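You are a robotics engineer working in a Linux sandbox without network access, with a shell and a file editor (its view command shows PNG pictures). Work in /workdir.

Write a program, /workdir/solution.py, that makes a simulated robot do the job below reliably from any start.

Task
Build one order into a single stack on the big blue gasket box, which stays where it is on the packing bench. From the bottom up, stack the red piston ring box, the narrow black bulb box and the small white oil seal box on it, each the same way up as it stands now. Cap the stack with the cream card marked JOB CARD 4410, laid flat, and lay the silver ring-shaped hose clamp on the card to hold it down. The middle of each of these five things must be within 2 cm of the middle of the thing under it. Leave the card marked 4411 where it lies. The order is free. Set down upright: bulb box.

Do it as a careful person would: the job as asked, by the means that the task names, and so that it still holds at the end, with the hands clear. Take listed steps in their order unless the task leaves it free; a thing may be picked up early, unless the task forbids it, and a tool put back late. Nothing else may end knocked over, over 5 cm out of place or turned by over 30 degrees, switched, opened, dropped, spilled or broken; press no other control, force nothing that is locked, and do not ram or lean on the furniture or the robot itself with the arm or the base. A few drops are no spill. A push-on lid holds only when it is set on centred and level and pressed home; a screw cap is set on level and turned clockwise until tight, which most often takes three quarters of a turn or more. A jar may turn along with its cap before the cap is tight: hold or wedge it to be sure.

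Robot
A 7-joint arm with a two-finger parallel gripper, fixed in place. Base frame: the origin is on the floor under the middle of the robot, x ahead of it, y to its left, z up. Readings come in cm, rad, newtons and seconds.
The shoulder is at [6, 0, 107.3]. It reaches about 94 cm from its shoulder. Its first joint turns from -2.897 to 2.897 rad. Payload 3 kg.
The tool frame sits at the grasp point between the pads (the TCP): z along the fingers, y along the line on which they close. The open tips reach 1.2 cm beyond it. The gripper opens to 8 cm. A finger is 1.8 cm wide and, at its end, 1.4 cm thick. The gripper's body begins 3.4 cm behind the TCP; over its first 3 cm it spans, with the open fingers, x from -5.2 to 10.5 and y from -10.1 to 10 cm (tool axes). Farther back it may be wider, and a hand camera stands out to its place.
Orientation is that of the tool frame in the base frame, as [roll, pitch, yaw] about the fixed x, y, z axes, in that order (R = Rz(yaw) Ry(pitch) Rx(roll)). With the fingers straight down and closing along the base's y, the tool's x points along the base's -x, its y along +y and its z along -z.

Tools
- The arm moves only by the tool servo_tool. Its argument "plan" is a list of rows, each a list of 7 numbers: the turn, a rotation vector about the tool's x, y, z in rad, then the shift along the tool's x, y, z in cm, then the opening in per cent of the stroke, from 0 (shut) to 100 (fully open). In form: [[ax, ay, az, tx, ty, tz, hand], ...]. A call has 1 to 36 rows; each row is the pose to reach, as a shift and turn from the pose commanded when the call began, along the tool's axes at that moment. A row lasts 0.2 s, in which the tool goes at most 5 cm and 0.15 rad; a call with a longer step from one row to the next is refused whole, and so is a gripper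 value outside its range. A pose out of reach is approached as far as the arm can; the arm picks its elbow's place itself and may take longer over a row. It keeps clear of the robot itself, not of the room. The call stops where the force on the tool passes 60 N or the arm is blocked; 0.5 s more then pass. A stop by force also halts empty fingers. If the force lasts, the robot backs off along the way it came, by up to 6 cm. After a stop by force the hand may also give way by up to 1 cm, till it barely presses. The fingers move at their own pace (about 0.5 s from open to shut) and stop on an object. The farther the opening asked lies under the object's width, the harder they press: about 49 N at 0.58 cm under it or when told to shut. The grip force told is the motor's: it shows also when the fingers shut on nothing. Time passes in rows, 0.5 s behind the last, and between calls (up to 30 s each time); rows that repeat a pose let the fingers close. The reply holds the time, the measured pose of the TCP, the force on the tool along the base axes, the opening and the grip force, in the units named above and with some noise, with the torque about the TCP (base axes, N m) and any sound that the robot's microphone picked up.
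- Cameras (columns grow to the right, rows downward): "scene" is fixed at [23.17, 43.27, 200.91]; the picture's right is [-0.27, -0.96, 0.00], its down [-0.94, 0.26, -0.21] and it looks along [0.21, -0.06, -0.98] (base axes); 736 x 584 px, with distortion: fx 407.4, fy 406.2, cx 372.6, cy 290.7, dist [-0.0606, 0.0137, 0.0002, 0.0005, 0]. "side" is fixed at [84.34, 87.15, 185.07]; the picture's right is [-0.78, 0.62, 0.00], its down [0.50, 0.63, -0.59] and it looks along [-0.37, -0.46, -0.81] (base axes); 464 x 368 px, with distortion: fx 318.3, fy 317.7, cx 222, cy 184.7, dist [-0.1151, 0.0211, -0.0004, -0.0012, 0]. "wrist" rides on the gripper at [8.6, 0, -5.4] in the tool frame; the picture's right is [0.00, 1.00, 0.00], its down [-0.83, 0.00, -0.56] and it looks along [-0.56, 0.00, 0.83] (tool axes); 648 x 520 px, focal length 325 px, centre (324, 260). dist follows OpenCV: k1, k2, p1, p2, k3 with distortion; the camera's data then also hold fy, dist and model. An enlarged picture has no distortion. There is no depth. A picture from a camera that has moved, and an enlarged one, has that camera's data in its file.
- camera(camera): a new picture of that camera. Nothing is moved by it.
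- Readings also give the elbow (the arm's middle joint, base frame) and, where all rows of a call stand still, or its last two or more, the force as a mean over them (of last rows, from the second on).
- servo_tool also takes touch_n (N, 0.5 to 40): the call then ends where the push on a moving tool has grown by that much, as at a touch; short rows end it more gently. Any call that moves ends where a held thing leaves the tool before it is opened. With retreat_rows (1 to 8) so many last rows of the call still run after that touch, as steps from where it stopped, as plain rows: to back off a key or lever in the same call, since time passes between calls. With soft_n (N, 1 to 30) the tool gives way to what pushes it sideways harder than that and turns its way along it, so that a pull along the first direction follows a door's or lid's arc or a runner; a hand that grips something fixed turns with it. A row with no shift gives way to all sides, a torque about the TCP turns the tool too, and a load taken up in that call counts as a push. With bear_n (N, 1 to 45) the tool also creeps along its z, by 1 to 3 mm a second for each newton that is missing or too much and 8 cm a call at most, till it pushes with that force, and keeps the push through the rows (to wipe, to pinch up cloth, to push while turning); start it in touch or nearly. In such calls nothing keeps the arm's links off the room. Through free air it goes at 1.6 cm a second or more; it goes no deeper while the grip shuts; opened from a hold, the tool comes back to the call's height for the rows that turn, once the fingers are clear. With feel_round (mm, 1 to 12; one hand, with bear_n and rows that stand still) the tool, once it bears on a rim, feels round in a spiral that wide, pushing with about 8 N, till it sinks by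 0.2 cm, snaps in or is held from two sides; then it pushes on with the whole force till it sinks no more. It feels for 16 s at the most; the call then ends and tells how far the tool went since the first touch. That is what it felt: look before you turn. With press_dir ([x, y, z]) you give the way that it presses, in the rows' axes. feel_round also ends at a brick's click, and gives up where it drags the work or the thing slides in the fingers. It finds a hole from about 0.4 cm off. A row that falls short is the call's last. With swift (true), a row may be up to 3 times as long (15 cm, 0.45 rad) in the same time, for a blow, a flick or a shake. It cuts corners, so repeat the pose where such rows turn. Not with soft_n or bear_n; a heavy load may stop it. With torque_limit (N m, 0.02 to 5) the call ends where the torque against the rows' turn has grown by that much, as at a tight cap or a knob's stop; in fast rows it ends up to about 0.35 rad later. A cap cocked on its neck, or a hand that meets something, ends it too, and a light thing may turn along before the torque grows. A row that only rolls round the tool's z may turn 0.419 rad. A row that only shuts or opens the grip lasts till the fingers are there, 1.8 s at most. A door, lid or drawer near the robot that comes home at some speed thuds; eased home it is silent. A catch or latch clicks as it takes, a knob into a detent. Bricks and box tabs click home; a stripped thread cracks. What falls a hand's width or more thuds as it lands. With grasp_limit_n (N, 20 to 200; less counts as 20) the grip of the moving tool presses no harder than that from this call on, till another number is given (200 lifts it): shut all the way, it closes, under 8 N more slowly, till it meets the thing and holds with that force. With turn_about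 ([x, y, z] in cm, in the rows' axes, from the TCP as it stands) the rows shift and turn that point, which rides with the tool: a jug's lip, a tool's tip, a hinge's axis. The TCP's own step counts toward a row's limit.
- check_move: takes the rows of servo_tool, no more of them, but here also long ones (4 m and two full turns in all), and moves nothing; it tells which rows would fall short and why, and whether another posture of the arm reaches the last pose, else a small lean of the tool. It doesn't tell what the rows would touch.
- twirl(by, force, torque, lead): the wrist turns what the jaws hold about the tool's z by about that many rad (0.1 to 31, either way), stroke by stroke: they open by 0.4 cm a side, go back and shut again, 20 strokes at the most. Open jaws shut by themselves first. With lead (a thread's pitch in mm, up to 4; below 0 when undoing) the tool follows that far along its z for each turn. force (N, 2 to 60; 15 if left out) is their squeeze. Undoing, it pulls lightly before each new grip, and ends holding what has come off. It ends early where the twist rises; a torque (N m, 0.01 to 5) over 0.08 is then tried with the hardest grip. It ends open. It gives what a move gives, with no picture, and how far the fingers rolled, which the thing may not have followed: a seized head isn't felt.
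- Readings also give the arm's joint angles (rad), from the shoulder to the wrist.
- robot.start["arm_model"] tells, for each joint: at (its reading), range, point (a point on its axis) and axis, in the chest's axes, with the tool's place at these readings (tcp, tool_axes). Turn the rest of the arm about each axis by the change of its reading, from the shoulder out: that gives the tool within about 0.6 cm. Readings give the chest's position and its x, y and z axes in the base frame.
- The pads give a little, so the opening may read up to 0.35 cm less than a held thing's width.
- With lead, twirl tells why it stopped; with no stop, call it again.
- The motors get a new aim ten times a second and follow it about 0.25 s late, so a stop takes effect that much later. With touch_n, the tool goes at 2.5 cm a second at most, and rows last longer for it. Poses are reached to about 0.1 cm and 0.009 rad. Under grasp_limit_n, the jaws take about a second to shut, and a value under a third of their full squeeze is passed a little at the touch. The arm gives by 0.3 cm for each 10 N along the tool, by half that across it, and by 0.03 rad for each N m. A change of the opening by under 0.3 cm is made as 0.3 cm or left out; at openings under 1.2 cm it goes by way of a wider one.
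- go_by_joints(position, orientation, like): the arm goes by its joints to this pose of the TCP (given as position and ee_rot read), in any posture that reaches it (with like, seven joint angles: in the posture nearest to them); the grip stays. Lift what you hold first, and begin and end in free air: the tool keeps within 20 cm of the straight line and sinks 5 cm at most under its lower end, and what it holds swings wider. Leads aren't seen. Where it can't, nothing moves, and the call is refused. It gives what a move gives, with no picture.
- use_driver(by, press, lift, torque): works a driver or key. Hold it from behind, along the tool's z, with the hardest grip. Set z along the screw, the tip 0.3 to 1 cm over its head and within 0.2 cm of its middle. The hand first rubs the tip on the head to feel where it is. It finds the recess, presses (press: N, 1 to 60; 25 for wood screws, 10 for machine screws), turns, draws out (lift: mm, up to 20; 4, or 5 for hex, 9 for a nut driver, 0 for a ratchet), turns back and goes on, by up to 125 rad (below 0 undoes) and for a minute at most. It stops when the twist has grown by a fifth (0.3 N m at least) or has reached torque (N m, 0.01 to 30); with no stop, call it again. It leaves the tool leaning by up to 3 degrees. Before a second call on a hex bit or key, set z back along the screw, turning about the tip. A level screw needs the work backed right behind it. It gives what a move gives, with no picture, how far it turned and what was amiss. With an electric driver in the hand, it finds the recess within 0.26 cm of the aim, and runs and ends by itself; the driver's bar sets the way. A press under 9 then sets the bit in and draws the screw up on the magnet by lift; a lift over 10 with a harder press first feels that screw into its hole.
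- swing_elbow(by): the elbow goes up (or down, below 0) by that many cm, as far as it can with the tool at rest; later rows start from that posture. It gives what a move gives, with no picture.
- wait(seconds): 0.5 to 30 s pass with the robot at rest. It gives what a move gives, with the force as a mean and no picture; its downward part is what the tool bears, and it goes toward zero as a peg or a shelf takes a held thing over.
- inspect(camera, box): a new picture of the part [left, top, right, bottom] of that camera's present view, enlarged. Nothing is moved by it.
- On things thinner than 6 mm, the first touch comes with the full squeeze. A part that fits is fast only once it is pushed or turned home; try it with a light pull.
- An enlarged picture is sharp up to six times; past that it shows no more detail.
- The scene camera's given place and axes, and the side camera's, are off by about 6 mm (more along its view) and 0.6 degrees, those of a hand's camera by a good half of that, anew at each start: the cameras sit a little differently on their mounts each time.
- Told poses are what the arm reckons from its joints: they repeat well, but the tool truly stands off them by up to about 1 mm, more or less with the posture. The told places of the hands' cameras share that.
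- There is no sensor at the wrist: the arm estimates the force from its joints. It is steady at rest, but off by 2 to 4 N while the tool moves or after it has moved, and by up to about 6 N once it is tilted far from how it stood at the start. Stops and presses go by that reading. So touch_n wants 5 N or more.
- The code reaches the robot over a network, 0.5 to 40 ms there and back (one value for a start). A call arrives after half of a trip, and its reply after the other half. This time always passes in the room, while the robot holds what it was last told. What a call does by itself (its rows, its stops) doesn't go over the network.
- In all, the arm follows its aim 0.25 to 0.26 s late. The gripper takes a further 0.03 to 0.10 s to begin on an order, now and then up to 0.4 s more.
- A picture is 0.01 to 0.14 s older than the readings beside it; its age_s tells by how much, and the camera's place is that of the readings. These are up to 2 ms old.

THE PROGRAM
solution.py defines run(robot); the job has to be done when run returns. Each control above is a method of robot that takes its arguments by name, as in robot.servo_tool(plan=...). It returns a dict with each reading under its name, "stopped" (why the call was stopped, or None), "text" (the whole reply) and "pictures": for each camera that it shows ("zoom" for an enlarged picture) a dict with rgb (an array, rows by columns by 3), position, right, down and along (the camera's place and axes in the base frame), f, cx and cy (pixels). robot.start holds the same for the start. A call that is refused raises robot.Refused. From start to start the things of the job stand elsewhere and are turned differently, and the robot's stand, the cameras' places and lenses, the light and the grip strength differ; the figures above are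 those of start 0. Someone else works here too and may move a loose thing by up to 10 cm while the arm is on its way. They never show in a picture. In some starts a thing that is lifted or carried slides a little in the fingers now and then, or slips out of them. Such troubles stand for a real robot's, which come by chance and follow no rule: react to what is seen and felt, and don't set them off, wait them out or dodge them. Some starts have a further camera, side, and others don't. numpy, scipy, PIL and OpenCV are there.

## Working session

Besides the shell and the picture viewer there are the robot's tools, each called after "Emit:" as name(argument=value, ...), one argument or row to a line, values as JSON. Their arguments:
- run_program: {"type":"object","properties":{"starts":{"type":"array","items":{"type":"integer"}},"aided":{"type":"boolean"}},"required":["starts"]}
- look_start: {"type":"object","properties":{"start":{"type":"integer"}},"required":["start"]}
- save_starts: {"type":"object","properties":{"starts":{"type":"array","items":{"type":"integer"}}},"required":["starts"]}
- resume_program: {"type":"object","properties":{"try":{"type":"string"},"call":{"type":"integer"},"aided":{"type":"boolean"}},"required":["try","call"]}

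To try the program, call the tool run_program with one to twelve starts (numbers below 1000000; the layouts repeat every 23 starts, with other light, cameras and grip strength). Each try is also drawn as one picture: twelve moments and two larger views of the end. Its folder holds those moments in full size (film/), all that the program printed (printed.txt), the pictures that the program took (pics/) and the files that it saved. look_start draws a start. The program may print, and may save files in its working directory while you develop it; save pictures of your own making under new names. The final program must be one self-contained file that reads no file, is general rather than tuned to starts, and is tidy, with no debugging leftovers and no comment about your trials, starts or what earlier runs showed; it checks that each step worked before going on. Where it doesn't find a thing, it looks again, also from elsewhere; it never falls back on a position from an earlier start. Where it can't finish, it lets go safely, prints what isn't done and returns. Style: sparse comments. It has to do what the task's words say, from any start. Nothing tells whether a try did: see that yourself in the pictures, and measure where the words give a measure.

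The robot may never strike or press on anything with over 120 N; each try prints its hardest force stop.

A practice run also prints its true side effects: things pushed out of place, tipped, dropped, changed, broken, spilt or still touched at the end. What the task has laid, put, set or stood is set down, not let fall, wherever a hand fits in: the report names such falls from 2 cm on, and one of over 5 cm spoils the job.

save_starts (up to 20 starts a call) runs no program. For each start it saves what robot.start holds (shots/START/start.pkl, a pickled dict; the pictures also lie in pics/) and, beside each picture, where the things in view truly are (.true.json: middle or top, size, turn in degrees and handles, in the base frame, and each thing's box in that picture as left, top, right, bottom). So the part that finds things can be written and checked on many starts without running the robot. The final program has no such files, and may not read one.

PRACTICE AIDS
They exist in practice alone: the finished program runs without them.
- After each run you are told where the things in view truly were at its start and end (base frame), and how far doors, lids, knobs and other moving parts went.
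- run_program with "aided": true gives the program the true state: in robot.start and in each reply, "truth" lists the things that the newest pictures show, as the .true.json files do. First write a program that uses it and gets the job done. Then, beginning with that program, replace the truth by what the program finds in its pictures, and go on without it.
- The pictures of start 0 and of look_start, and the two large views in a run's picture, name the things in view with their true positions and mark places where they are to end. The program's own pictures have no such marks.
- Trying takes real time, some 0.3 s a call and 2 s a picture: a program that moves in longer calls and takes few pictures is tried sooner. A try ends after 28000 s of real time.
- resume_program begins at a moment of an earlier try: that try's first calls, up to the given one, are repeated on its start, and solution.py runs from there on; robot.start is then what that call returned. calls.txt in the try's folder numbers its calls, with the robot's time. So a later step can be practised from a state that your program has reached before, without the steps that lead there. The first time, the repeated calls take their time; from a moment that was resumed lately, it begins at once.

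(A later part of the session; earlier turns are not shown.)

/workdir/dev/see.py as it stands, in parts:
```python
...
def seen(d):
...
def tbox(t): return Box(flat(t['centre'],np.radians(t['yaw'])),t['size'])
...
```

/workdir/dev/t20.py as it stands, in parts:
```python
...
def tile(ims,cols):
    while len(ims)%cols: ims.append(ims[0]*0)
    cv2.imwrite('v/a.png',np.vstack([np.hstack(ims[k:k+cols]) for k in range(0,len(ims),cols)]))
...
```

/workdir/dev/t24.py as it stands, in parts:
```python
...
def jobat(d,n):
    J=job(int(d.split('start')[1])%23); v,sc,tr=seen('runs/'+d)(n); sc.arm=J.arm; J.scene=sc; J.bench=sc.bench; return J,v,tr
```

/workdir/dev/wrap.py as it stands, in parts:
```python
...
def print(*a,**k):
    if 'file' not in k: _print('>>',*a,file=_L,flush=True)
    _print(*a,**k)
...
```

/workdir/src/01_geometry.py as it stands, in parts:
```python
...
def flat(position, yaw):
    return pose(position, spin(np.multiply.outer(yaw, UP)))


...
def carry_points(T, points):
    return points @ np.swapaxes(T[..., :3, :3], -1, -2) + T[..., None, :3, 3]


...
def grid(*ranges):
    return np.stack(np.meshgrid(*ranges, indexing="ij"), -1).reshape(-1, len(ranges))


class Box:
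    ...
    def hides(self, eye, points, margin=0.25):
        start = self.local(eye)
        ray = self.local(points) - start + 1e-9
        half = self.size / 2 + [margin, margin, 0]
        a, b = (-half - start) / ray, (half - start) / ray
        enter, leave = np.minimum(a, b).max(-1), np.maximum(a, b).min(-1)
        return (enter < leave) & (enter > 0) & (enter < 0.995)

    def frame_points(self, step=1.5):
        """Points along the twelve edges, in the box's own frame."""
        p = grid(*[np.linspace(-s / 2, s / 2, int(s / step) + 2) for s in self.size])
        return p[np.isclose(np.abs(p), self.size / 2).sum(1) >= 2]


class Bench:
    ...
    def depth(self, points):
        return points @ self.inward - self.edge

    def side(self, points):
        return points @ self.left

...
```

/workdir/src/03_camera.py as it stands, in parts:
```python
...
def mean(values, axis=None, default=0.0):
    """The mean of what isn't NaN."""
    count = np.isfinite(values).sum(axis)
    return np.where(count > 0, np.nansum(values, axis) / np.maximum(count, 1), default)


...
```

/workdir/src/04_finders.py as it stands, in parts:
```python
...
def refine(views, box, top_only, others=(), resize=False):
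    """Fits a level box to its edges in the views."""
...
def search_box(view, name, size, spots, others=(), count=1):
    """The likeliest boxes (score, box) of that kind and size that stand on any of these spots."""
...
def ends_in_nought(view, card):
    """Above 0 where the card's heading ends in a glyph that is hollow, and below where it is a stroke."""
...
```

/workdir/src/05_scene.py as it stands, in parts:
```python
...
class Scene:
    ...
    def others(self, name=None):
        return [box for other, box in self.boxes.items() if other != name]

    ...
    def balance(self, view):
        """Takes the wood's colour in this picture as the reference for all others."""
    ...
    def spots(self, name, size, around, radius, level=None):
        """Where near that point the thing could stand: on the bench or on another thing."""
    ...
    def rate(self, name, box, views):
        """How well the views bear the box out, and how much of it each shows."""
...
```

```bash
cd /workdir && cat src/07_job.py; cat dev/wrap.py dev/ed.py dev/see.py dev/t24.py dev/build.sh dev/dev.sh dev/lg.sh dev/ctx.sh
```

```text
# ---------------------------------------------------------------- the job

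CENTRED = 1.3           # a thing farther than this from the middle of its support is put right
LIMIT = 1.9             # the same, where that would mean unstacking
GRIP_FORCES = {RED: 38, CARD: 24, CLAMP: 24}
PINCH_FORCE = 1.8
WITNESS = {RED: BLUE, BULB: RED, SEAL: RED, CARD: BULB, CLAMP: CARD}    # what shows of the stack past a held thing


class Job:
    def __init__(self, robot):
        self.arm, self.kinematics = Arm(robot), Kinematics(robot.start)
        self.shoulder = self.kinematics.shoulder
        bench = rough_bench(View(robot.start["pictures"]["scene"]), self.shoulder, self.shoulder[2] - 19)
        self.scene, self.bench = Scene(self.arm, bench), bench
        self.held, self.hold, self.held_width, self.gripped, self.taken_from = None, None, 0.0, 0.0, None
        self.doubted, self.corrections = {}, dict.fromkeys(STACK, 0)

    # -- getting about

    def choose(self, options, from_here=False):
        boxes = self.scene.room_for_arm() + self.scene.others(self.held)
        if from_here:
            options = [(cost, [self.arm.pose, *poses], details) for cost, poses, details in options]
            return [(cost, poses[1:], details, q) for cost, poses, details, q
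                    in self.kinematics.choose(options, boxes, start=self.arm.joints)]
        return self.kinematics.choose(options, boxes, near=self.arm.joints)

    def aloft(self, T):
        """The pose above, from which the arm may swing freely."""
        return lifted(T, max(T[2, 3], self.bench.z + 28 + 9 * abs(T[2, 1])), self.shoulder)

    def rise(self):
        here = self.arm.pose
        if self.aloft(here)[2, 3] > here[2, 3] + 1:
            self.arm.move(shifted(here, UP * min(5, self.aloft(here)[2, 3] - here[2, 3])), self.aloft(here))

    def approach(self, options, what):
        """Takes the best option that the arm can follow, and goes to its first pose."""
        obstacles = self.scene.obstacles(self.held)
        options = [(cost, [self.aloft(poses[0]), *poses], details) for cost, poses, details in options]
        self.rise()
        for _, poses, details, posture in self.choose(options)[:6]:
            if hand_room(route(poses[:2], 3, 1), STROKE, obstacles).min() < 0.5:
                continue
            if self.arm.swing(poses[0], posture) and self.arm.can_follow(*poses[1:]):
                return poses[1:], details
        raise Setback(f"no way to {what}")

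    def go(self, *poses, **options):
        stopped = self.arm.move(*poses, **options)
        if stopped or not self.arm.is_at(poses[-1], 0.8):
            raise Setback(f"a move was cut short ({stopped or 'out of reach'})")

    def feel(self, T, step):
        """Goes toward T until it touches something; returns whether it did."""
        before = None
        while self.arm.move(T, step=step, touch_n=6):
            here = self.arm.pose[:3, 3]
            if np.linalg.norm(T[:3, 3] - here) < 1.1 or (before is not None and np.linalg.norm(here - before) < 0.4):
                return True
            before = here
        return False

    # -- looking

    def view(self):
        if self.held is None:
            return self.scene.view()
        self.scene.boxes[self.held] = Box(self.arm.pose @ self.hold, self.scene.boxes[self.held].size)
        return self.scene.view(self.scene.boxes[self.held])

    def look_from(self, eyes):
        """A view from the best of the options (cost, camera's place, tool's axes)."""
        self.approach([(cost, [pose(eye - R @ CAMERA, R)], None) for cost, eye, R in eyes], "a lookout")
        self.arm.rest()
        return self.scene.view()

    def look_at(self, point, height=38):
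        outward, eyes = azimuth(point - self.shoulder), []
        for back, turn, lean in itertools.product((0, 5, 10, 16), np.arange(8) * np.pi / 4, (0.25, 0.5, 0.75)):
            eye = np.array([*point[:2], max(self.bench.z + height, point[2] + 26)]) - heading(outward) * back
            R = fingers_down(outward + turn, lean)
            ray = (point - eye) @ R
            slant = np.arctan2(-ray[0], ray[2])
            if 0.05 < slant < 0.65 and abs(ray[1]) < 0.4 * ray[2]:
                eyes.append((0.08 * back + abs(slant - 0.35), eye, R))
        return self.look_from(eyes)

    def sweep(self, stations):
        """Views from over the bench's front: (side, height, camera's side of the hand, lean) each."""
        middle = self.bench.side(self.shoulder)
        return [self.look_from([(0.05 * back, self.bench.at(8 - back, middle + side, height),
                                 fingers_down(self.bench.facing + turn, lean)) for back in range(0, 20, 3)])
                for side, height, turn, lean in stations]

    def survey(self):
        self.arm.opening = 0.4
        self.arm.move(shifted(self.arm.pose, 2 * UP))
        self.scene.measure(self.sweep([(0, 36, np.pi, 0), (-12, 36, -np.pi / 2, 0.2), (16, 36, np.pi / 2, 0.2),
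                                       (36, 42, 0, 0.68), (0, 42, 0, 0.68), (-36, 42, 0, 0.68)]))

    def locate(self, name):
        """Looks where the thing was last seen, then over the whole bench."""
        scene = self.scene
        if name in scene.boxes:
            view = self.look_at(scene.boxes[name].middle)
            found = scene.track(name, view)
            scene.refresh(view, but=name)
            if found:
                return
        for side in (0, 22, -22, 42, -42):
            view, = self.sweep([(side, 44, 0, 0.75)])
            scene.refresh(view, but=name)
            if scene.find(name, [view], view.eye, 45):
                return
        raise Setback(f"the {name} isn't found")

    def doubt(self, name):
        """Breaks off for a better look, unless that has already shown the thing to be here."""
        middle = self.scene.boxes[name].middle
        if np.linalg.norm(middle - self.doubted.pop(name, np.inf)) > 0.5:
            self.doubted[name] = middle
            self.scene.lost.add(name)
            raise Setback(f"the {name} seems to have been moved")

    def last_look(self, name):
        """Makes sure that the thing is still where it was; returns by how much it seems shifted."""
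        shift = self.scene.shift_seen(name, self.view())
        if shift is not None and np.linalg.norm(shift) < 0.8:
            return shift
        self.doubt(name)
        return np.zeros(3)

    # -- handling

    def shove(self, name, options):
        """Moves a thing with the fingertips, by the best of the pushes or drags."""
        (view, hover, start, *way, _), (self.arm.opening, force) = self.approach(options, f"slide the {name}")
        self.go(view)
        self.last_look(name)
        self.go(hover, shifted(start, 1.2 * UP), step=1.0, touch_n=10)
        touched = self.feel(shifted(start, -0.8 * UP) if force else start, 0.2)
        if touched != bool(force) or abs(self.arm.pose[2, 3] - start[2, 3]) > 0.6:
            raise Setback(f"the fingers don't come down as they should at the {name}")
        if force:
            lowered = [shifted(T, UP * (self.arm.pose[2, 3] - T[2, 3])) for T in way]
            stopped = self.arm.move(*[self.arm.pose] * 4, *lowered, step=0.15, turn=0.03,
                                    bear_n=force, press_dir=(-UP @ start[:3, :3]).tolist())
        else:
            stopped = self.arm.move(*way, step=0.5, turn=0.05, touch_n=25)
        self.arm.move(shifted(self.arm.pose, 5 * UP), step=1.0)
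        box = self.scene.boxes[name]
        self.scene.boxes[name] = Box(way[-1] @ np.linalg.inv(way[0]) @ box.T, box.size)
        if stopped:
            raise Setback(f"the {name} stuck on its way ({stopped})")
        self.locate(name)

    def ways_out(self, name):
        """Options for a thing's way over the edge: pushed all along, else drawn a little, else pushed back first."""
        scene, bench, box, options = self.scene, self.bench, self.scene.boxes[name], []
        obstacles = scene.others(name) + scene.clutter

        def free(shift):
            return load_room(route([box.T, shifted(box.T, shift)], 1, 1)[1:], box, obstacles).min() > 0.3

        for rear in box.yaw + np.arange(4) * np.pi / 2:
            if np.cos(rear - bench.facing) > -0.2:
                for cost, _, way, _ in self.choose(slides(scene, name, rear))[:4]:
                    options += [(cost + more, *rest) for more, *rest in pushes(scene, name, way, rear)]
            elif bench.depth(box.middle) < 7 and free(-5 * heading(rear)):
                way = np.array([box.T, shifted(box.T, -5 * heading(rear))])
                options += [(cost + 12, *rest) for cost, *rest in pushes(scene, name, way, rear)]
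        for away in bench.facing + np.arange(-0.9, 1, 0.3):
            if bench.depth(box.middle) > 9 and free(-5 * heading(away)):
                detour = abs(wrap(away - azimuth(box.middle - self.shoulder))) + abs(away - bench.facing)
                options += [(cost + detour + 6, *rest) for cost, *rest in drags(scene, name, -5 * heading(away))]
        return options

    def centre(self, name, under):
        """Moves a flat box toward the middle of what it lies on."""
        scene, box = self.scene, self.scene.boxes[name]
        shift = (under.middle - box.middle) * [1, 1, 0]
        options = [(cost + 2.5, *rest) for cost, *rest in drags(scene, name, shift)]
        for rear in box.yaw + np.arange(4) * np.pi / 2:
            if -heading(rear) @ unit(shift) > 0.6:
                way = np.array([box.T, shifted(box.T, heading(rear) * (heading(rear) @ shift))])
                options += pushes(scene, name, way, rear)
        self.shove(name, options)

    def take(self, name, options):
        poses, (opening, width) = self.approach(options, f"take the {name}")
        self.arm.opening = opening
        self.go(poses[0])
        across = poses[0][:3, 1]
        poses = shifted(np.array(poses), across * (across @ self.last_look(name)) / 2)
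        self.go(poses[-2], step=1.5)
        if self.feel(poses[-1], 0.5):
            raise Setback(f"the fingers met something at the {name}")
        if name in (BULB, SEAL):
            self.arm.pinch(width + 0.2, PINCH_FORCE)
        else:
            self.arm.jaws(0, rows=7, grasp_limit_n=GRIP_FORCES[name])
        self.held, self.held_width, self.taken_from = name, width, (self.arm.pose, opening)
        self.hold = np.linalg.inv(self.arm.pose) @ self.scene.boxes[name].T
        self.hold[1, 3], self.gripped = 0, self.arm.width
        self.check_hold()

    def check_hold(self):
        if self.held == CARD:
            holding = 0.015 < self.arm.width < 0.4
        else:
            holding = abs(self.arm.width - self.held_width + 0.1) < 0.55 and self.arm.squeeze > 0.8
        if not holding:
            name, self.held = self.held, None
            self.scene.lost |= {name, SUPPORT[name]}
            raise Setback(f"the {name} isn't in the hand")
        if self.held == RED and self.arm.width > self.gripped + 0.1:      # drooping, it wedges the jaws open
            droop = 1.25 * (self.arm.width - self.gripped) * np.sign(self.arm.pose[2, 1])
            self.hold, self.gripped = pose(np.zeros(3), spin([droop, 0, 0])) @ self.hold, np.inf
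            raise Setback(f"the {RED} droops in the fingers")

    def carry(self, landings):
        """Brings the held thing above the first pose of the best landing (cost, poses); returns its poses."""
        scene, name, here, options = self.scene, self.held, self.arm.pose, []
        for cost, poses in landings:
            way = crossing(scene, name, self.hold, self.arm.width, here, poses[0], self.shoulder)
            if way:
                turn = np.linalg.norm(gap(here, poses[0])[1])
                options.append((cost + 0.25 * turn + 0.03 * (way[1][2, 3] - poses[0][2, 3]), way + poses, len(way)))
        for _, poses, count, _ in self.choose(options, from_here=True)[:6]:
            if self.arm.can_follow(*poses):
                self.go(poses[0], step=1.0)
                self.check_hold()
                self.go(*poses[1:count], step=2.5, turn=0.1)
                self.check_hold()
                witness = WITNESS[name]
                if scene.boxes[witness].inset((poses[count] @ self.hold)[:3, 3]) > 0 and not scene.borne_out(witness, self.view()):
                    self.doubt(SUPPORT[name])
                return poses[count:]
        raise Setback(f"no way to carry the {name}")

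    def let_go(self, opening, box):
        self.arm.jaws(opening, rows=5)
        self.scene.boxes[self.held], self.held = box, None

    def set_down(self, spot, level, wanted_yaw=None):
        """Sets down a thing that is held from above."""
        box, landings = self.scene.boxes[self.held], []
        obstacles = [other for other in self.scene.obstacles(self.held) if other.top > level + 0.3]
        opening = min(STROKE, self.held_width + 2.4)
        for yaw in (box.yaw if wanted_yaw is None else wanted_yaw) + np.arange(16) * np.pi / 8:
            T = flat([*spot[:2], level + box.size[2] / 2], yaw) @ np.linalg.inv(self.hold)
            poses = [T, backed(T, 6)]
            clear = hand_room(np.array(poses), opening, obstacles).min()
            if clear > 0.5:
                askew = 0 if wanted_yaw is None else 3 * abs(wrap(yaw - wanted_yaw, np.pi / 2))
                landings.append((askew + ramp(clear, 3, 0), poses))
        T, _ = self.carry(landings)
        self.feel(T, 0.15)
        self.check_hold()
        self.let_go(opening, Box(T @ self.hold, box.size))
        self.go(backed(self.arm.pose, 6), step=1.0)

    def tilt_down(self, under):
        """Sets down the box that is held by its faces."""
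        box, landings = self.scene.boxes[self.held], []
        for toward in self.bench.facing + np.arange(-1.2, 1.3, 0.15):
            poses = tilted_landing(box, self.hold, under.middle, toward, under.top)
            clear = hand_room(np.array(poses), STROKE, [x for x in self.scene.obstacles(self.held) if x is not under]).min()
            if clear > 0.8 and hand_room(route(poses, 0.5, 0.1), STROKE, [under]).min() > 0.3:
                landings.append((ramp(clear, 3, 0), poses))
        poses = self.carry(landings)
        if not self.feel(shifted(poses[0], -0.8 * UP), 0.15):
            raise Setback(f"nothing is felt under the {self.held}")
        self.check_hold()
        lying = Box(flat([*under.middle[:2], under.top + box.size[2] / 2], azimuth((poses[0] @ self.hold)[:3, 0])), box.size)
        self.let_go(STROKE, lying)
        self.go(*poses[1:-1], step=0.3, turn=0.03)
        self.go(poses[-1])

    def lay_card(self, spot, level):
        T, away = self.carry(card_landings(self.scene, self.hold, spot, level))
        self.feel(T, 0.25)
        self.let_go(2.4, Box(shifted(T @ self.hold, -0.22 * UP), self.scene.boxes[CARD].size))
        self.go(away, step=0.7)

    def card_approach(self, spot, level):
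        """The direction from which the level hand comes to that place most easily."""
        options = [(0, [pose([*(spot - heading(toward) * 5.5)[:2], level], fingers_level(toward, side))], toward)
                   for toward in self.bench.facing + np.arange(-1.2, 0.1, 0.15) for side in (1, -1)]
        found = self.choose(options[:24])
        return found[0][2] if found else None

    def by_faces(self, name):
        towards = self.bench.facing + np.arange(-0.7, 0.71, 0.1)
        for _ in range(12):
            options = grips_by_faces(self.scene, name, self.scene.boxes[name], towards)
            if any(cost < 3.5 for cost, *_ in self.choose(options)):
                return self.take(name, options)
            self.shove(name, self.ways_out(name))
        raise Setback(f"the {name} doesn't come over the edge")

    def grab(self, name):
        if name in (RED, CARD):
            self.by_faces(name)
        else:
            self.take(name, grips_from_above(self.scene, name))

    def park(self, name):
        """Puts a thing aside, clear of the ways of those that have to be slid."""
        scene, bench = self.scene, self.bench
        self.locate(name)
        spots = grid((OVERHANG_DEPTH + 0.9,) if name == CARD else np.arange(8, 21, 2), bench.side(self.shoulder) + np.arange(-44, 45, 2))
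        spots = bench.at(spots[:, 0], spots[:, 1], 0.3)
        lanes = [self.lane(other) for other in (RED, CARD) if other != name and other in scene.boxes]
        clear = np.min([box.distance(spots) for box in scene.others(name) + scene.clutter + lanes], 0)
        spot = spots[np.argmax(np.minimum(clear, 11) - 0.08 * np.linalg.norm(spots - scene.boxes[name].middle, axis=1))]
        self.grab(name)
        if name == CARD:
            self.lay_card(spot, bench.z)
        else:
            self.set_down(spot, bench.z)

    def lane(self, name):
        """The ground that a thing, and the fingers behind it, pass on the way to the edge."""
        box, bench = self.scene.boxes[name], self.bench
        reach = np.abs(np.array([bench.inward, bench.left]) @ box.T[:3, :3]) @ box.size / 2
        length = bench.depth(box.middle) + reach[0] + 2.5
        return Box(flat(bench.at(length / 2, bench.side(box.middle), 1), bench.facing), (length, 2 * reach[1], 2))

    def in_the_way(self, name):
        """What has to be put aside before this thing can be stacked, or None."""
        scene, support = self.scene, SUPPORT[name]
        found = [scene.load_on(name), scene.load_on(support, but=name)]
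        if name in (RED, CARD) and scene.boxes[name].foot < self.bench.z + 0.5:
            found += [other for other in (BULB, SEAL, CLAMP) if other in scene.boxes
                      and load_room(scene.boxes[other].T, scene.boxes[other], [self.lane(name)]) < 1.0]
        return next(filter(None, found), None)

    def stack(self, name):
        scene, support = self.scene, SUPPORT[name]
        if np.isfinite(scene.offset(name)):
            self.corrections[name] += 1
            if name == RED:
                return self.centre(RED, scene.boxes[BLUE])
        self.grab(name)
        under = scene.boxes[support]
        if name == RED:
            self.tilt_down(under)
        elif name == CARD:
            self.lay_card(under.middle, under.top)
        else:
            self.set_down(under.middle, under.top, self.card_approach(under.middle, under.top + 3) if name == SEAL else None)
        self.locate(name)

    def put_back(self):
        T, opening = self.taken_from
        if not self.arm.is_at(T, 0.5):
            self.carry([(0, [T])])
            self.arm.move(T, step=0.2, touch_n=25 if self.held == RED else 6)
        self.let_go(opening, Box(T @ self.hold, self.scene.boxes[self.held].size))

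    def recover(self):
        """Frees the hand after a setback."""
        try:
            if self.held:
                self.put_back()
        except Setback:
            if self.held:
                self.feel(shifted(self.arm.pose, UP * (self.bench.z - self.arm.pose[2, 3])), 0.4)
                self.let_go(STROKE, Box(self.arm.pose @ self.hold, self.scene.boxes[self.held].size))
        if self.arm.pose[2, 3] < self.bench.z + 25:
            self.arm.jaws(max(self.arm.width, min(STROKE, self.held_width + 2.4)))
            self.arm.move(backed(self.arm.pose, 5), step=1.0)

    def undone(self):
        """What isn't on its support, or is far enough off its middle to be worth putting right."""
        def limit(name):
            settled = name in self.scene.boxes and self.scene.load_on(name) or self.corrections[name] > 1
            return LIMIT if settled else CENTRED
        return [name for name in STACK[1:] if self.scene.offset(name) > limit(name)]

    def step(self):
        name = self.undone()[0]
        if SUPPORT[name] in self.scene.lost:
            self.locate(SUPPORT[name])
        self.locate(name)
        if self.undone()[:1] == [name]:
            blocker = self.in_the_way(name)
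            self.park(blocker) if blocker else self.stack(name)

    def work(self):
        self.survey()
        for _ in range(16):
            if not self.undone():
                break
            try:
                self.step()
            except Setback as setback:
                print(f"Trying again: {setback}.")
                self.recover()
        self.rise()
        print("Not done:", self.undone())


def run(robot):
    Job(robot).work()
# dev harness: runs the sources with logging (log.txt, views.pkl)
import glob,pickle,time,traceback,warnings
warnings.filterwarnings('ignore')
for _f in sorted(glob.glob('/workdir/src/0*.py')): exec(compile(open(_f).read(),_f,'exec'))
np.set_printoptions(precision=2,suppress=True,linewidth=200)
_NAMES={'piston ring box':RED,'gasket set box':BLUE,'bulb box':BULB,'oil seal box':SEAL,'job card':CARD,'hose clamp':CLAMP}
_L=open('log.txt','w'); _V=[]; _N=[0]; _T={}; _C=[None]
def log(*a): print(*a,file=_L,flush=True)
class Spy:
    def __init__(s,r): s.r=r; s.start=r.start; s.Refused=r.Refused; s.last=None
    def __getattr__(s,k):
        def f(**kw):
            _N[0]+=1; o=getattr(s.r,k)(**kw); s.last=o
            if k in('servo_tool','go_by_joints'):
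                tt=[f"T{t['centre']} y{t['yaw']:.0f} t{t['tilt']}" for t in o.get('truth',[]) if _NAMES.get(t['name'])==_C[0]][:1] if k=='servo_tool' else []
                ex={a:b for a,b in kw.items() if a not in('plan','position','orientation','like','press_dir')}
                log(f'   #{_N[0]} {k[:5]} t={o["clock"]:.0f} n={len(kw.get("plan",[]))} p={np.array(o["position"])} F={np.array(o["force"]).round(0)} w={o["width"]:.2f} g={o["grasp_force"]:.0f}',*tt,*[f'{a[:5]}={b}' for a,b in ex.items()],('STOP '+str(o['stopped']).replace('the force on the tool changed by as much as was asked','touch').split('; the commanded')[0]) if o['stopped'] else '',*[l for l in o['text'].split('\n') if 'sound' in l.lower() or 'heard' in l.lower()])
            if k=='check_move' and 'would fall short' in o: log('   check:',o['text'][:300])
            if k=='camera' and 'truth' in o:
                _T.clear()
                for t in o['truth']:
                    n=_NAMES.get(t['name'])
                    if n: _T.setdefault(n,t)
            return o
        return f
def _trace(cls,name):
    g=getattr(cls,name)
    def f(self,*a,**k):
        log(name,*[x for x in a if isinstance(x,str)])
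        if name in('stack','park'): _C[0]=a[0]
        return g(self,*a,**k)
    setattr(cls,name,f)
for _n in ('stack','shove','centre','take','carry','let_go','locate','last_look','park','recover','nudge','stand_up','put_back'):
    if hasattr(Job,_n): _trace(Job,_n)
_ch=Job.choose
def _choose(self,options,*a,**k):
    t=time.time(); r=_ch(self,options,*a,**k)
    if len(options) and len(options[0][1])>2: log(f'   choose {len(options)} -> {len(r)}',r and f'cost {r[0][0]:.2f} (least {min(o[0] for o in options):.2f}) q {r[0][3]}',f'{time.time()-t:.1f}s')
    return r
Job.choose=_choose
_vw=Scene.view
def _view(self,*a,**k):
    pic=self.arm.picture; box=[]
    self.arm.picture=lambda c:(box.append(pic(c)),box[-1])[1]
    v=_vw(self,*a,**k); del self.arm.picture
    p=dict(box[0]); p['rgb']=cv2.imencode('.png',p['rgb'])[1]
    _V.append(dict(n=_N[0],pic=p,tool=self.arm.pose,width=self.arm.width,mount=self.mount,bench=vars(self.bench).copy(),boxes={n:(b.T,b.size) for n,b in self.boxes.items()},truth=dict(_T),wood=v.wood))
    log(f'   #{_N[0]} view'); return v
Scene.view=_view
_be=Scene.best
def _best(self,name,views,*a,**k):
    b=_be(self,name,views,*a,**k); t=_T.get(name)
    if len(views)==1:
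        e=None if b is None or not t else b.middle-t['centre']+(.4*heading(np.radians(t['yaw'])) if name==CLAMP else 0)
        if b is None or (e is not None and np.linalg.norm(e)>.3): log('   SEE',name,'NONE' if b is None else f'{b.middle} yaw {np.degrees(b.yaw):.0f} err {e}','truth',t and (t['centre'],t['yaw'],t['tilt']))
    return b
Scene.best=_best
_print=print
def print(*a,**k):
    if 'file' not in k: _print('>>',*a,file=_L,flush=True)
    _print(*a,**k)
_run=run
def run(robot):
    t=time.process_time()
    try: _run(Spy(robot))
    except Exception: log(traceback.format_exc()); _print(traceback.format_exc()[-700:])
    finally: pickle.dump(_V,open('seen.pkl','wb')); log('cpu',round(time.process_time()-t))
def sub(f,a,b):
    s=open(f).read(); assert s.count(a)==1,(f,a,s.count(a)); open(f,'w').write(s.replace(a,b))
def cut(f,a,b,new):
    s=open(f).read(); i=s.index(a); j=s.index(b,i) if b else len(s); open(f,'w').write(s[:i]+new+s[j:])
G,A,C,F,S,P,J=['src/'+n for n in ('01_geometry.py','02_arm.py','03_camera.py','04_finders.py','05_scene.py','06_plans.py','07_job.py')]
# usage: exec; S=seen('runs/019_start0'); v,sc,tr=S(108)
exec(open('/workdir/dev/load.py').read())
def seen(d):
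    L={r['n']:r for r in pickle.load(open(d+'/seen.pkl','rb'))}
    def get(n):
        r=L[n]; p=dict(r['pic'])
        p['rgb']=cv2.imdecode(p['rgb'],1) if not isinstance(p['rgb'],int) else cv2.imread(sorted(glob.glob(f'{d}/pics/*_wrist.png'))[1+list(L).index(n)])[...,::-1]
        v=View(p,r['tool'],r['width'],r['mount']); v.wood=r['wood']; v.rgb=p['rgb']; v.tool=r['tool']; v.width=r['width']
        sc=Scene(None,Bench(**r['bench'])); sc.boxes={k:Box(*b) for k,b in r['boxes'].items()}; sc.mount=r['mount']
        return v,sc,r['truth']
    get.ns=list(L); return get
def tbox(t): return Box(flat(t['centre'],np.radians(t['yaw'])),t['size'])
def draw(v,boxes,scale=2,img=None,col=(0,255,0)):
    im=cv2.resize(np.ascontiguousarray(v.rgb[...,::-1]),None,fx=scale,fy=scale,interpolation=cv2.INTER_CUBIC) if img is None else img
    for b in boxes:
        for p in (v.project(carry_points(b.T,b.frame_points(.35)))+.5)*scale:
            if np.abs(p).max()<5000: cv2.circle(im,(int(p[0]),int(p[1])),1,col,-1)
    return im
__name__='x'
exec(open('/workdir/dev/t21.py').read()); exec(open('/workdir/dev/t20.py').read())
def jobat(d,n):
    J=job(int(d.split('start')[1])%23); v,sc,tr=seen('runs/'+d)(n); sc.arm=J.arm; J.scene=sc; J.bench=sc.bench; return J,v,tr
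#!/bin/bash
# builds the self-contained solution.py from src/
cd /workdir
python - <<'P'
import glob
open('solution.py','w').write('\n\n\n'.join(open(f).read().strip('\n') for f in sorted(glob.glob('src/0*.py')))+'\n')
P
python -m py_compile solution.py && wc -l solution.py
#!/bin/bash
echo "exec(open('/workdir/dev/wrap.py').read())" > /workdir/solution.py
#!/bin/bash
# lg.sh run from_pattern count [skip]
sed -n "/$2/,\$p" /workdir/runs/$1/log.txt | sed 's/  */ /g; s/\[ /[/g; s/ \]/]/g; s/\. / /g; s/\.\]/]/g; s/, /,/g; s/ servo//; s/ t=[0-9]*//; s/stopped in //' | grep -v "go_by\|view$" | tail -n +$((${4:-0}+1)) | head -$3 | cut -c1-160
#!/bin/bash
# ctx.sh run pattern before after : context round first match
sed 's/  */ /g; s/\[ /[/g; s/ \]/]/g; s/\. / /g; s/\.\]/]/g; s/, /,/g; s/ servo//; s/ t=[0-9]*//; s/stopped in //' /workdir/runs/$1/log.txt | grep -v "go_by" | grep -m1 -B$3 -A$4 "$2" | cut -c1-150
```

```bash
cd /workdir && cat dev/load.py dev/t20.py dev/t21.py; ls runs | tail -30; head -30 runs/039_start82/log.txt | cut -c1-200
```

```text
import glob,pickle,time,json,sys,os
for f in sorted(glob.glob('/workdir/src/0[1-9]*.py')): exec(compile(open(f).read(),f,'exec'))
np.set_printoptions(precision=2,suppress=True,linewidth=170)
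lay=pickle.load(open('/workdir/dev/lay.pkl','rb'))
NAMES={'piston ring box':RED,'gasket set box':BLUE,'bulb box':BULB,'oil seal box':SEAL,'job card':CARD,'hose clamp':CLAMP,'shipping box':CARTON}
def truth_boxes(tr):
    out={}
    for t in tr:
        n=NAMES.get(t['name'])
        if n==CARD and n in out: n=OTHER_CARD
        if n and 'size' in t: out[n]=Box(flat(t['centre'],np.radians(t['yaw'])),t['size'])
    return out
def start_pic(d,cam):
    p=json.load(open(f'{d}/pics/000_{cam}.json')); p['rgb']=cv2.imread(f'{d}/pics/000_{cam}.png')[...,::-1]; return p
def dataset(pat='runs/00[789]*'):
    for d in sorted(glob.glob(pat)):
        vs,tr=pickle.load(open(d+'/views.pkl','rb')); B=truth_boxes(tr)
        m,f,e,z=pickle.load(open(d+'/cal.pkl','rb')); V=[]
        for tag,p,T,w in vs:
            v=View(p,T,w); v.T=v.told@m; v.tag=tag; v.rgb=p['rgb']; V.append(v)
        yield d,V,B,Bench(f,e,z)
exec(open('/workdir/dev/see.py').read())
def oncard(pats):
    for d in sorted(x for p in pats for x in glob.glob('runs/'+p)):
        if not os.path.exists(d+'/seen.pkl'): continue
        S=seen(d)
        for n in S.ns[6:]:
            v,sc,tr=S(n)
            if CLAMP in sc.boxes and CLAMP in tr and sc.boxes[CLAMP].foot>sc.bench.z+10 and not ('021' in d and n>205):
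                t=tbox(tr[CLAMP]); yield d,n,v,sc,t.middle-.4*heading(t.yaw)
def tile(ims,cols):
    while len(ims)%cols: ims.append(ims[0]*0)
    cv2.imwrite('v/a.png',np.vstack([np.hstack(ims[k:k+cols]) for k in range(0,len(ims),cols)]))
def ortho(v,c,r=4,n=320):
    g=grid(np.linspace(-r,r,n),np.linspace(-r,r,n),(0,)).reshape(n,n,3)+c
    return (np.exp(np.nan_to_num(v.at(g)))-12).clip(0,255).astype(np.uint8)[...,::-1].copy()
# offline planning check on all layouts
exec(open('/workdir/dev/load.py').read())
import warnings; warnings.filterwarnings('ignore')
class Fake:
    def __init__(s,st): s.start=st
def job(k):
    st=pickle.load(open(f'shots/{k}/start.pkl','rb')); J=Job.__new__(Job); J.arm=Arm(Fake(st)); J.kinematics=Kinematics(st); J.shoulder=J.kinematics.shoulder
    B=truth_boxes(json.load(open(f'shots/{k}/pics/000_scene.true.json'))['things']); c=B[CARD]
    f=c.yaw+np.pi/2; f+=np.pi*(heading(f)@c.middle<0); b=Bench(f,c.middle@heading(f)-16,c.middle[2]-.03); s=b.side(c.middle)
    for n in B: B[n]=Box(flat([*B[n].middle[:2],b.z+SIZES[n][2]/2],B[n].yaw),SIZES[n])
    if CLAMP in B: B[CLAMP].T[:3,3]-=.4*heading(B[CLAMP].yaw)
    B[OTHER_CARD]=Box(shifted(B[CARD].T,17*b.left),SIZES[CARD]); B[CARTON]=Box(flat(b.at(37.95,s-33,6.5),f),SIZES[CARTON])
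    J.bench=b; J.scene=Scene(J.arm,b); J.scene.boxes=B; J.scene.clutter=[Box(flat(b.at(29,s-75,2),f),(10,14,4))]; J.held=None
    return J
def lean(T): return round(float(np.arccos(-T[2,2].clip(-1,1))),2)
if __name__=='__main__':
  for k in range(23):
    J=job(k); o=[]
    for n in (RED,CARD):
        if n not in J.scene.boxes: o.append('missing'); continue
        if n==CARD:
            for m in (RED,BULB,SEAL): J.scene.boxes.pop(m,0)
            J.scene.boxes[SEAL]=J.scene.boxes[BLUE]
            if CLAMP in J.scene.boxes and load_room(J.scene.boxes[CLAMP].T,J.scene.boxes[CLAMP],[J.lane(CARD)])<1: J.scene.boxes.pop(CLAMP); o.append('park')
        t=time.time(); op=J.ways_out(n); r=J.choose([(c,[J.aloft(p[0]),*p],d) for c,p,d in op])
        o.append(f"{n[:4]} "+(f"{r[0][0]:.1f} {r[0][2]} l{lean(r[0][1][1])} n{len(r[0][1])}" if r else 'NONE')+f" {time.time()-t:.0f}s")
    print(k,*o,sep=' | ',flush=True)
032_start1
032_start4
032_start5
033_start4
034_start4
035_start4
036_start5
037_start73
037_start74
037_start76
037_start78
037_start79
037_start83
037_start84
037_start85
038_start78
039_start71
039_start77
039_start78
039_start80
039_start81
039_start82
039_start83
039_start86
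039_start87
039_start88
039_start89
039_start90
040_start71
041_start77
   #1 servo t=2 n=2 p=[ -0.85  46.46 123.43] F=[-1.  1. -2.] w=0.40 g=0 
   #2 go_by t=4 n=0 p=[ 48.64  44.84 118.89] F=[-2.  1. -0.] w=0.40 g=0 
   #5 view
   #6 go_by t=8 n=0 p=[ 46.06  35.42 117.36] F=[-3.  0. -2.] w=0.40 g=0 
   #9 view
   #10 go_by t=14 n=0 p=[ 36.43  44.58 117.29] F=[-3.  0. -0.] w=0.40 g=0 
   #13 view
   #14 go_by t=21 n=0 p=[ 14.33  61.06 120.7 ] F=[-2. -1.  1.] w=0.40 g=0 
   #17 view
   #18 go_by t=24 n=0 p=[ 40.44  36.25 120.67] F=[-3.  2.  1.] w=0.40 g=0 
   #21 view
   #22 go_by t=27 n=0 p=[ 66.52  11.47 120.71] F=[-4.  1. -1.] w=0.40 g=0 
   #25 view
locate piston ring box
   #26 go_by t=49 n=0 p=[ 73.7   15.93 118.63] F=[-3.  1. -2.] w=0.40 g=0 
   #29 view
stack piston ring box
   choose 40 -> 23 cost 0.35 (least 0.00) q [-0.54  0.38  0.23  2.29  1.91  1.31 -1.15] 0.7s
   choose 36 -> 34 cost 0.81 (least 0.27) q [-0.48  0.5   0.11  2.07  1.86  1.33 -1.05] 1.2s
   choose 40 -> 23 cost 0.82 (least 0.38) q [-0.97  0.35  0.71  2.44  1.92  1.2  -1.27] 0.8s
shove piston ring box
   choose 2448 -> 24 cost 1.25 (least 0.51) q [ 0.17  0.37 -0.03  1.36  0.05  1.34 -0.5 ] 0.6s
   #30 go_by t=60 n=0 p=[ 73.61  10.71 115.93] F=[-2.  1. -1.] w=0.40 g=0 
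   #32 servo t=62 n=7 p=[78.77 11.46 98.88] F=[-3. -0. -1.] w=5.98 g=0 T[79.1, 11.9, 89.4] y37 t0 
last_look piston ring box
   #33 view
   #34 servo t=67 n=13 p=[84.51 15.77 92.02] F=[-2. -1.  1.] w=5.98 g=0 T[79.1, 11.9, 89.4] y37 t0 touch=10 
   #35 servo t=69 n=8 p=[84.48 15.73 90.64] F=[-3.  2.  1.] w=5.98 g=0 T[79.1, 11.9, 89.4] y37 t0 touch=6 
   #36 servo t=75 n=26 p=[75.01  9.95 90.67] F=[-2.  1. -1.] w=5.98 g=0 T[70.9, 5.5, 89.4] y46 t0 touch=25 
   #37 servo t=76 n=7 p=[75.01  9.96 95.62] F=[-2.  0. -4.] w=5.98 g=0 T[70.9, 5.5, 89.4] y46 t0 
```

```bash
cd /workdir && cat > dev/t26.py <<'E'
exec(open('/workdir/dev/t20.py').read())
S=seen('runs/039_start82')
v7,sc,tr=S(S.ns[6])
V=[]
for n in S.ns[:6]:
    v,_,t=S(n); v.T=v.told@sc.mount; sc.balance(v); V.append(v)
    if CARD in t: tc=t[CARD]; print(n,tc['centre'],tc['yaw'])
print(list(sc.boxes))
tile([cv2.resize(v.rgb[...,::-1],None,fx=.8,fy=.8) for v in V],3)
E
python dev/t26.py
```

```text
5 [17.3, 74.3, 87.9] -43.0
9 [17.3, 74.3, 87.9] -43.0
13 [17.3, 74.3, 87.9] -43.0
17 [17.3, 74.3, 87.9] -43.0
21 [17.3, 74.3, 87.9] -43.0
25 [17.3, 74.3, 87.9] -43.0
['carton', 'gasket box', 'piston ring box', 'job card 4411', 'oil seal box', 'bulb box', 'hose clamp']
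```

View /workdir/v/a.png

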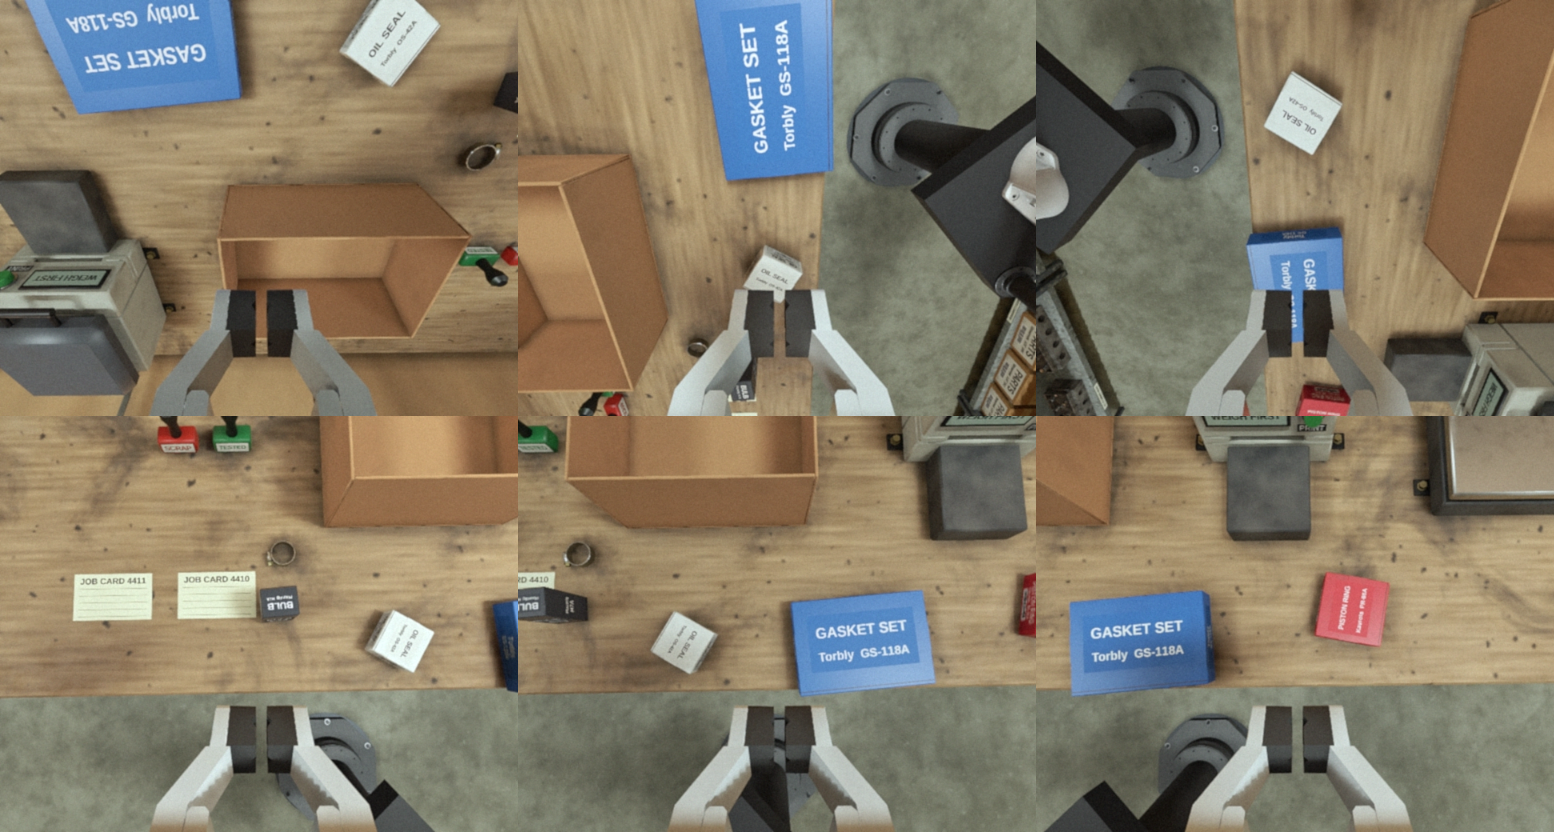

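```bash
cd /workdir && cat >> dev/t26.py <<'E'
print({n:b.middle for n,b in sc.boxes.items()})
keep=dict(sc.boxes)
for known in ((CARTON,BLUE,RED),(CARTON,BLUE,RED,BULB)):
  sc.boxes={k:keep[k] for k in known}
  mid=np.mean([v.eye for v in V],0); sp=sc.spots(CARD,SIZES[CARD],mid,80)
  for i,v in enumerate(V):
    for s,b in search_box(v,CARD,SIZES[CARD],sp,sc.others(CARD),3):
        r=sc.rate(CARD,b,V)
        if s>.2: print(i,round(s,2),b.middle,round(r[0],2),r[1],[ends_in_nought(w,b) for w in V])
for n in S.ns[6:]:
    v,s2,tr=S(n)
    if n>130: print(n,{k:(b.middle.round(1),round(float(ends_in_nought(v,b)),2)) for k,b in s2.boxes.items() if k in(CARD,OTHER_CARD)})
    if n>175: break
E
python dev/t26.py | tail -n +8
```

```text
{'carton': array([56.57, 68.11, 94.45]), 'gasket box': array([52.4 , 30.26, 89.7 ]), 'piston ring box': array([79.34, 11.85, 89.45]), 'job card 4411': array([ 4.83, 85.94, 87.97]), 'oil seal box': array([32.88, 49.01, 89.45]), 'bulb box': array([22.59, 65.92, 91.95]), 'hose clamp': array([29.86, 71.72, 88.55])}
0 0.53 [29.59 49.22 87.97] 0.18 [0.56 0.32 1.   1.   1.   0.  ] [nan, nan, np.float32(-0.058303017), np.float32(-0.050968636), np.float32(-0.06151462), nan]
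0 0.31 [34.37 50.35 87.97] 0.11 [0.87 0.55 1.   1.   1.   0.  ] [nan, nan, np.float32(-0.043118555), np.float32(-0.13978289), np.float32(-0.073196106), nan]
2 0.34 [35.49 49.69 87.97] 0.1 [0.87 0.63 1.   1.   1.   0.  ] [nan, nan, np.float32(-0.07137726), np.float32(-0.012305492), np.float32(-0.050295964), nan]
2 0.33 [30.63 48.27 87.97] 0.13 [0.57 0.45 1.   1.   1.   0.  ] [nan, nan, np.float32(-0.03425967), np.float32(-0.01906928), np.float32(-0.06827906), nan]
2 0.22 [33.98 46.05 87.97] 0.12 [0.63 0.7  1.   1.   0.98 0.09] [nan, nan, np.float32(-0.00039177027), np.float32(0.032106046), nan, nan]
3 0.92 [ 4.81 85.98 87.97] 0.97 [0. 0. 0. 1. 0. 0.] [nan, nan, nan, np.float32(-0.055906717), nan, nan]
3 0.7 [17.34 74.29 87.97] 0.63 [0.   0.   0.   1.   0.46 0.  ] [nan, nan, nan, np.float32(-0.030449184), nan, nan]
3 0.35 [36.41 48.67 87.97] 0.06 [0.87 0.7  1.   1.   1.   0.06] [nan, nan, np.float32(0.0019493656), np.float32(-0.0831003), np.float32(-0.008537557), nan]
4 0.26 [29.69 49.05 87.97] 0.19 [0.57 0.32 1.   1.   1.   0.  ] [nan, nan, np.float32(-0.0515336), np.float32(-0.0022894994), np.float32(-0.020105679), nan]
4 0.23 [34.7  50.46 87.97] 0.13 [0.89 0.55 1.   1.   1.   0.  ] [nan, nan, np.float32(-0.0042810035), np.float32(0.018504791), np.float32(-0.1406821), nan]
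0 0.52 [29.6  49.24 87.97] 0.18 [0.56 0.32 1.   1.   1.   0.  ] [nan, nan, np.float32(-0.039381407), np.float32(-0.06543379), np.float32(-0.05314828), nan]
0 0.32 [34.37 50.41 87.97] 0.11 [0.87 0.55 1.   1.   1.   0.  ] [nan, nan, np.float32(-0.03801467), np.float32(-0.12727495), np.float32(-0.050229475), nan]
2 0.34 [35.49 49.69 87.97] 0.1 [0.87 0.63 1.   1.   1.   0.  ] [nan, nan, np.float32(-0.07137726), np.float32(-0.012305492), np.float32(-0.050295964), nan]
2 0.33 [30.63 48.27 87.97] 0.13 [0.57 0.45 1.   1.   1.   0.  ] [nan, nan, np.float32(-0.03425967), np.float32(-0.01906928), np.float32(-0.06827906), nan]
2 0.22 [33.98 46.05 87.97] 0.12 [0.63 0.7  1.   1.   0.98 0.09] [nan, nan, np.float32(-0.00039177027), np.float32(0.032106046), nan, nan]
3 0.92 [ 4.81 85.98 87.97] 0.97 [0. 0. 0. 1. 0. 0.] [nan, nan, nan, np.float32(-0.055906717), nan, nan]
3 0.7 [17.34 74.29 87.97] 0.72 [0.  0.  0.  1.  0.2 0. ] [nan, nan, nan, np.float32(-0.030449184), nan, nan]
3 0.34 [36.49 48.69 87.97] 0.05 [0.87 0.72 1.   1.   1.   0.06] [nan, nan, np.float32(-5.3268668e-05), np.float32(-0.027630117), np.float32(0.0010525992), nan]
4 0.26 [29.69 49.05 87.97] 0.19 [0.57 0.32 1.   1.   1.   0.  ] [nan, nan, np.float32(-0.0515336), np.float32(-0.0022894994), np.float32(-0.020105679), nan]
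4 0.23 [34.72 50.36 87.97] 0.13 [0.87 0.55 1.   1.   1.   0.  ] [nan, nan, np.float32(-0.011037636), np.float32(-0.03824515), np.float32(-0.11734383), nan]
136 {'job card 4411': (array([ 5., 86., 88.]), nan)}
140 {'job card 4411': (array([ 5., 86., 88.]), nan)}
144 {'job card 4411': (array([ 5., 86., 88.]), -0.07), 'job card 4410': (array([17.4, 74.3, 88. ]), 0.59)}
148 {'job card 4411': (array([ 4.9, 86. , 88. ]), -0.04), 'job card 4410': (array([17.5, 74.4, 88. ]), 0.55)}
152 {'job card 4411': (array([ 4.9, 86. , 88. ]), -0.07), 'job card 4410': (array([17.5, 74.4, 88. ]), 0.57)}
156 {'job card 4411': (array([ 4.9, 86. , 88. ]), -0.05), 'job card 4410': (array([17.5, 74.4, 88. ]), 0.55)}
160 {'job card 4411': (array([ 4.9, 86. , 88. ]), -0.04), 'job card 4410': (array([17.5, 74.4, 88. ]), 0.56)}
164 {'job card 4411': (array([ 5., 86., 88.]), -0.04), 'job card 4410': (array([17.5, 74.4, 88. ]), 0.53)}
168 {'job card 4411': (array([ 4.9, 86. , 88. ]), -0.05), 'job card 4410': (array([17.5, 74.4, 88. ]), 0.57)}
172 {'job card 4411': (array([ 4.9, 86. , 88. ]), -0.07), 'job card 4410': (array([17.5, 74.4, 88. ]), 0.56)}
176 {'job card 4411': (array([ 5., 86., 88.]), -0.07), 'job card 4410': (array([17.5, 74.4, 88. ]), 0.55)}
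```

```bash
cd /workdir && grep -n ">>" runs/039_start82/log.txt | head -5; dev/ctx.sh 039_start82 ">> Try" 14 2; ls runs/*/seen.pkl | wc -l; du -sh runs
```

```text
147:>> Trying again: no way to slide the job card 4410.
157:>> Trying again: no way to slide the job card 4410.
167:>> Trying again: no way to slide the job card 4410.
177:>> Trying again: no way to slide the job card 4410.
187:>> Trying again: no way to slide the job card 4410.
 #129 n=19 p=[52.1 30 104.06] F=[-3 -0 2] w=7.00 g=2 T[52.1,30.1,103.9] y158 t0 touch=6 
let_go
 #130 n=5 p=[52.1 30 104.06] F=[-3 -0 2] w=8.00 g=0 T[52.1,30.1,103.9] y158 t0 
 #131 n=8 p=[52.12 30.02 110.09] F=[-2 1 -1] w=8.00 g=0 T[52.1,30.1,103.9] y158 t0 
locate oil seal box
 #132 n=4 p=[52.07 29.98 115.96] F=[-3 -1 -3] w=8.00 g=0 T[52.1,30.1,103.9] y158 t0 
 #136 view
locate job card 4410
 #140 view
stack job card 4410
 choose 120 -> 24 cost 2.78 (least 2.40) q [1.8 0.28 0.13 2.51 -1.74 1.54 -1.93] 0.1s
 choose 120 -> 24 cost 3.01 (least 2.41) q [1.98 0.61 0.11 1.93 -1.88 1.44 -2.16] 0.1s
 choose 120 -> 24 cost 1.99 (least 1.59) q [1.89 0.5 0.14 2.14 -1.68 1.59 -2.08] 0.1s
shove job card 4410
>> Trying again: no way to slide the job card 4410.
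recover
locate job card 4410
37
1.5G	runs
```

```bash
cd /workdir && cat > dev/t27.py <<'E'
exec(open('/workdir/dev/t24.py').read())
J,v,tr=jobat('039_start82',144)
sc=J.scene;b=J.bench
for n,x in sc.boxes.items(): print(n,round(b.depth(x.middle),1),round(b.side(x.middle),1),x.size,round(x.foot-b.z,2))
for x in sc.clutter: print('clutter',round(b.depth(x.middle),1),round(b.side(x.middle),1),x.size)
E
python dev/t27.py
```

```text
carton 38.1 4.7 [22. 30. 13.] 0.0
gasket box 7.4 -18.0 [19.97 14.    3.5 ] 0.0
piston ring box 7.1 -18.0 [10. 10.  3.] 3.5
job card 4411 16.1 54.7 [12.7   7.6   0.05] 0.0
oil seal box 7.1 -17.9 [7.04 7.07 3.  ] 14.5
bulb box 7.1 -18.0 [5. 4. 8.] 6.5
hose clamp 22.5 26.8 [3.9 3.9 1.2] 0.0
job card 4410 16.0 37.7 [12.7   7.6   0.05] 0.0
```

```bash
cd /workdir && cat > dev/t28.py <<'E'
# card reading over all saved views
exec(open('/workdir/dev/t20.py').read())
import warnings; warnings.filterwarnings('ignore')
D=[]
for d in sorted(glob.glob('runs/*/seen.pkl')):
    d=d[:-9]
    try: S=seen(d); _,sc,_=S(S.ns[6])
    except Exception as e: continue
    k=0
    for n in S.ns:
        try: v,s2,tr=S(n)
        except Exception: break
        v.T=v.told@sc.mount
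        if CARD not in tr or OTHER_CARD not in sc.boxes: continue
        t=tbox(tr[CARD])
        if abs(t.middle[2]-sc.bench.z)>.3: continue
        t=Box(flat([*t.middle[:2],sc.bench.z+.025],t.yaw),SIZES[CARD])
        for lab,b in ((1,t),(0,sc.boxes[OTHER_CARD])):
            x,y=np.arange(-0.49,0.49,0.004),np.arange(0.2,0.47,0.01)
            if not np.isfinite(v.at(carry_points(b.T,b.frame_points()))).all(): continue
            b=refine([v],b,True)
            face=grid(y,x,(0,))[:,[1,0,2]].reshape(len(y),len(x),3)*b.size
            bands=[v.at(carry_points(b.T,face*[w,w,1])).mean(-1) for w in (1,-1)]
            hid=np.mean([o.hides(v.eye,carry_points(b.T,b.frame_points())+.1*UP).any() for nm,o in s2.boxes.items() if nm not in(CARD,OTHER_CARD)] or [0])>0
            if np.isfinite(bands).all(): D.append((d,n,lab,np.linalg.norm(v.eye-b.middle),hid,bands,ends_in_nought(v,b)))
pickle.dump(D,open('dev/bands.pkl','wb')); print(len(D))
E
time python dev/t28.py
```

```text
485
real	0m17.966s
user	0m17.126s
sys	0m0.946s
```

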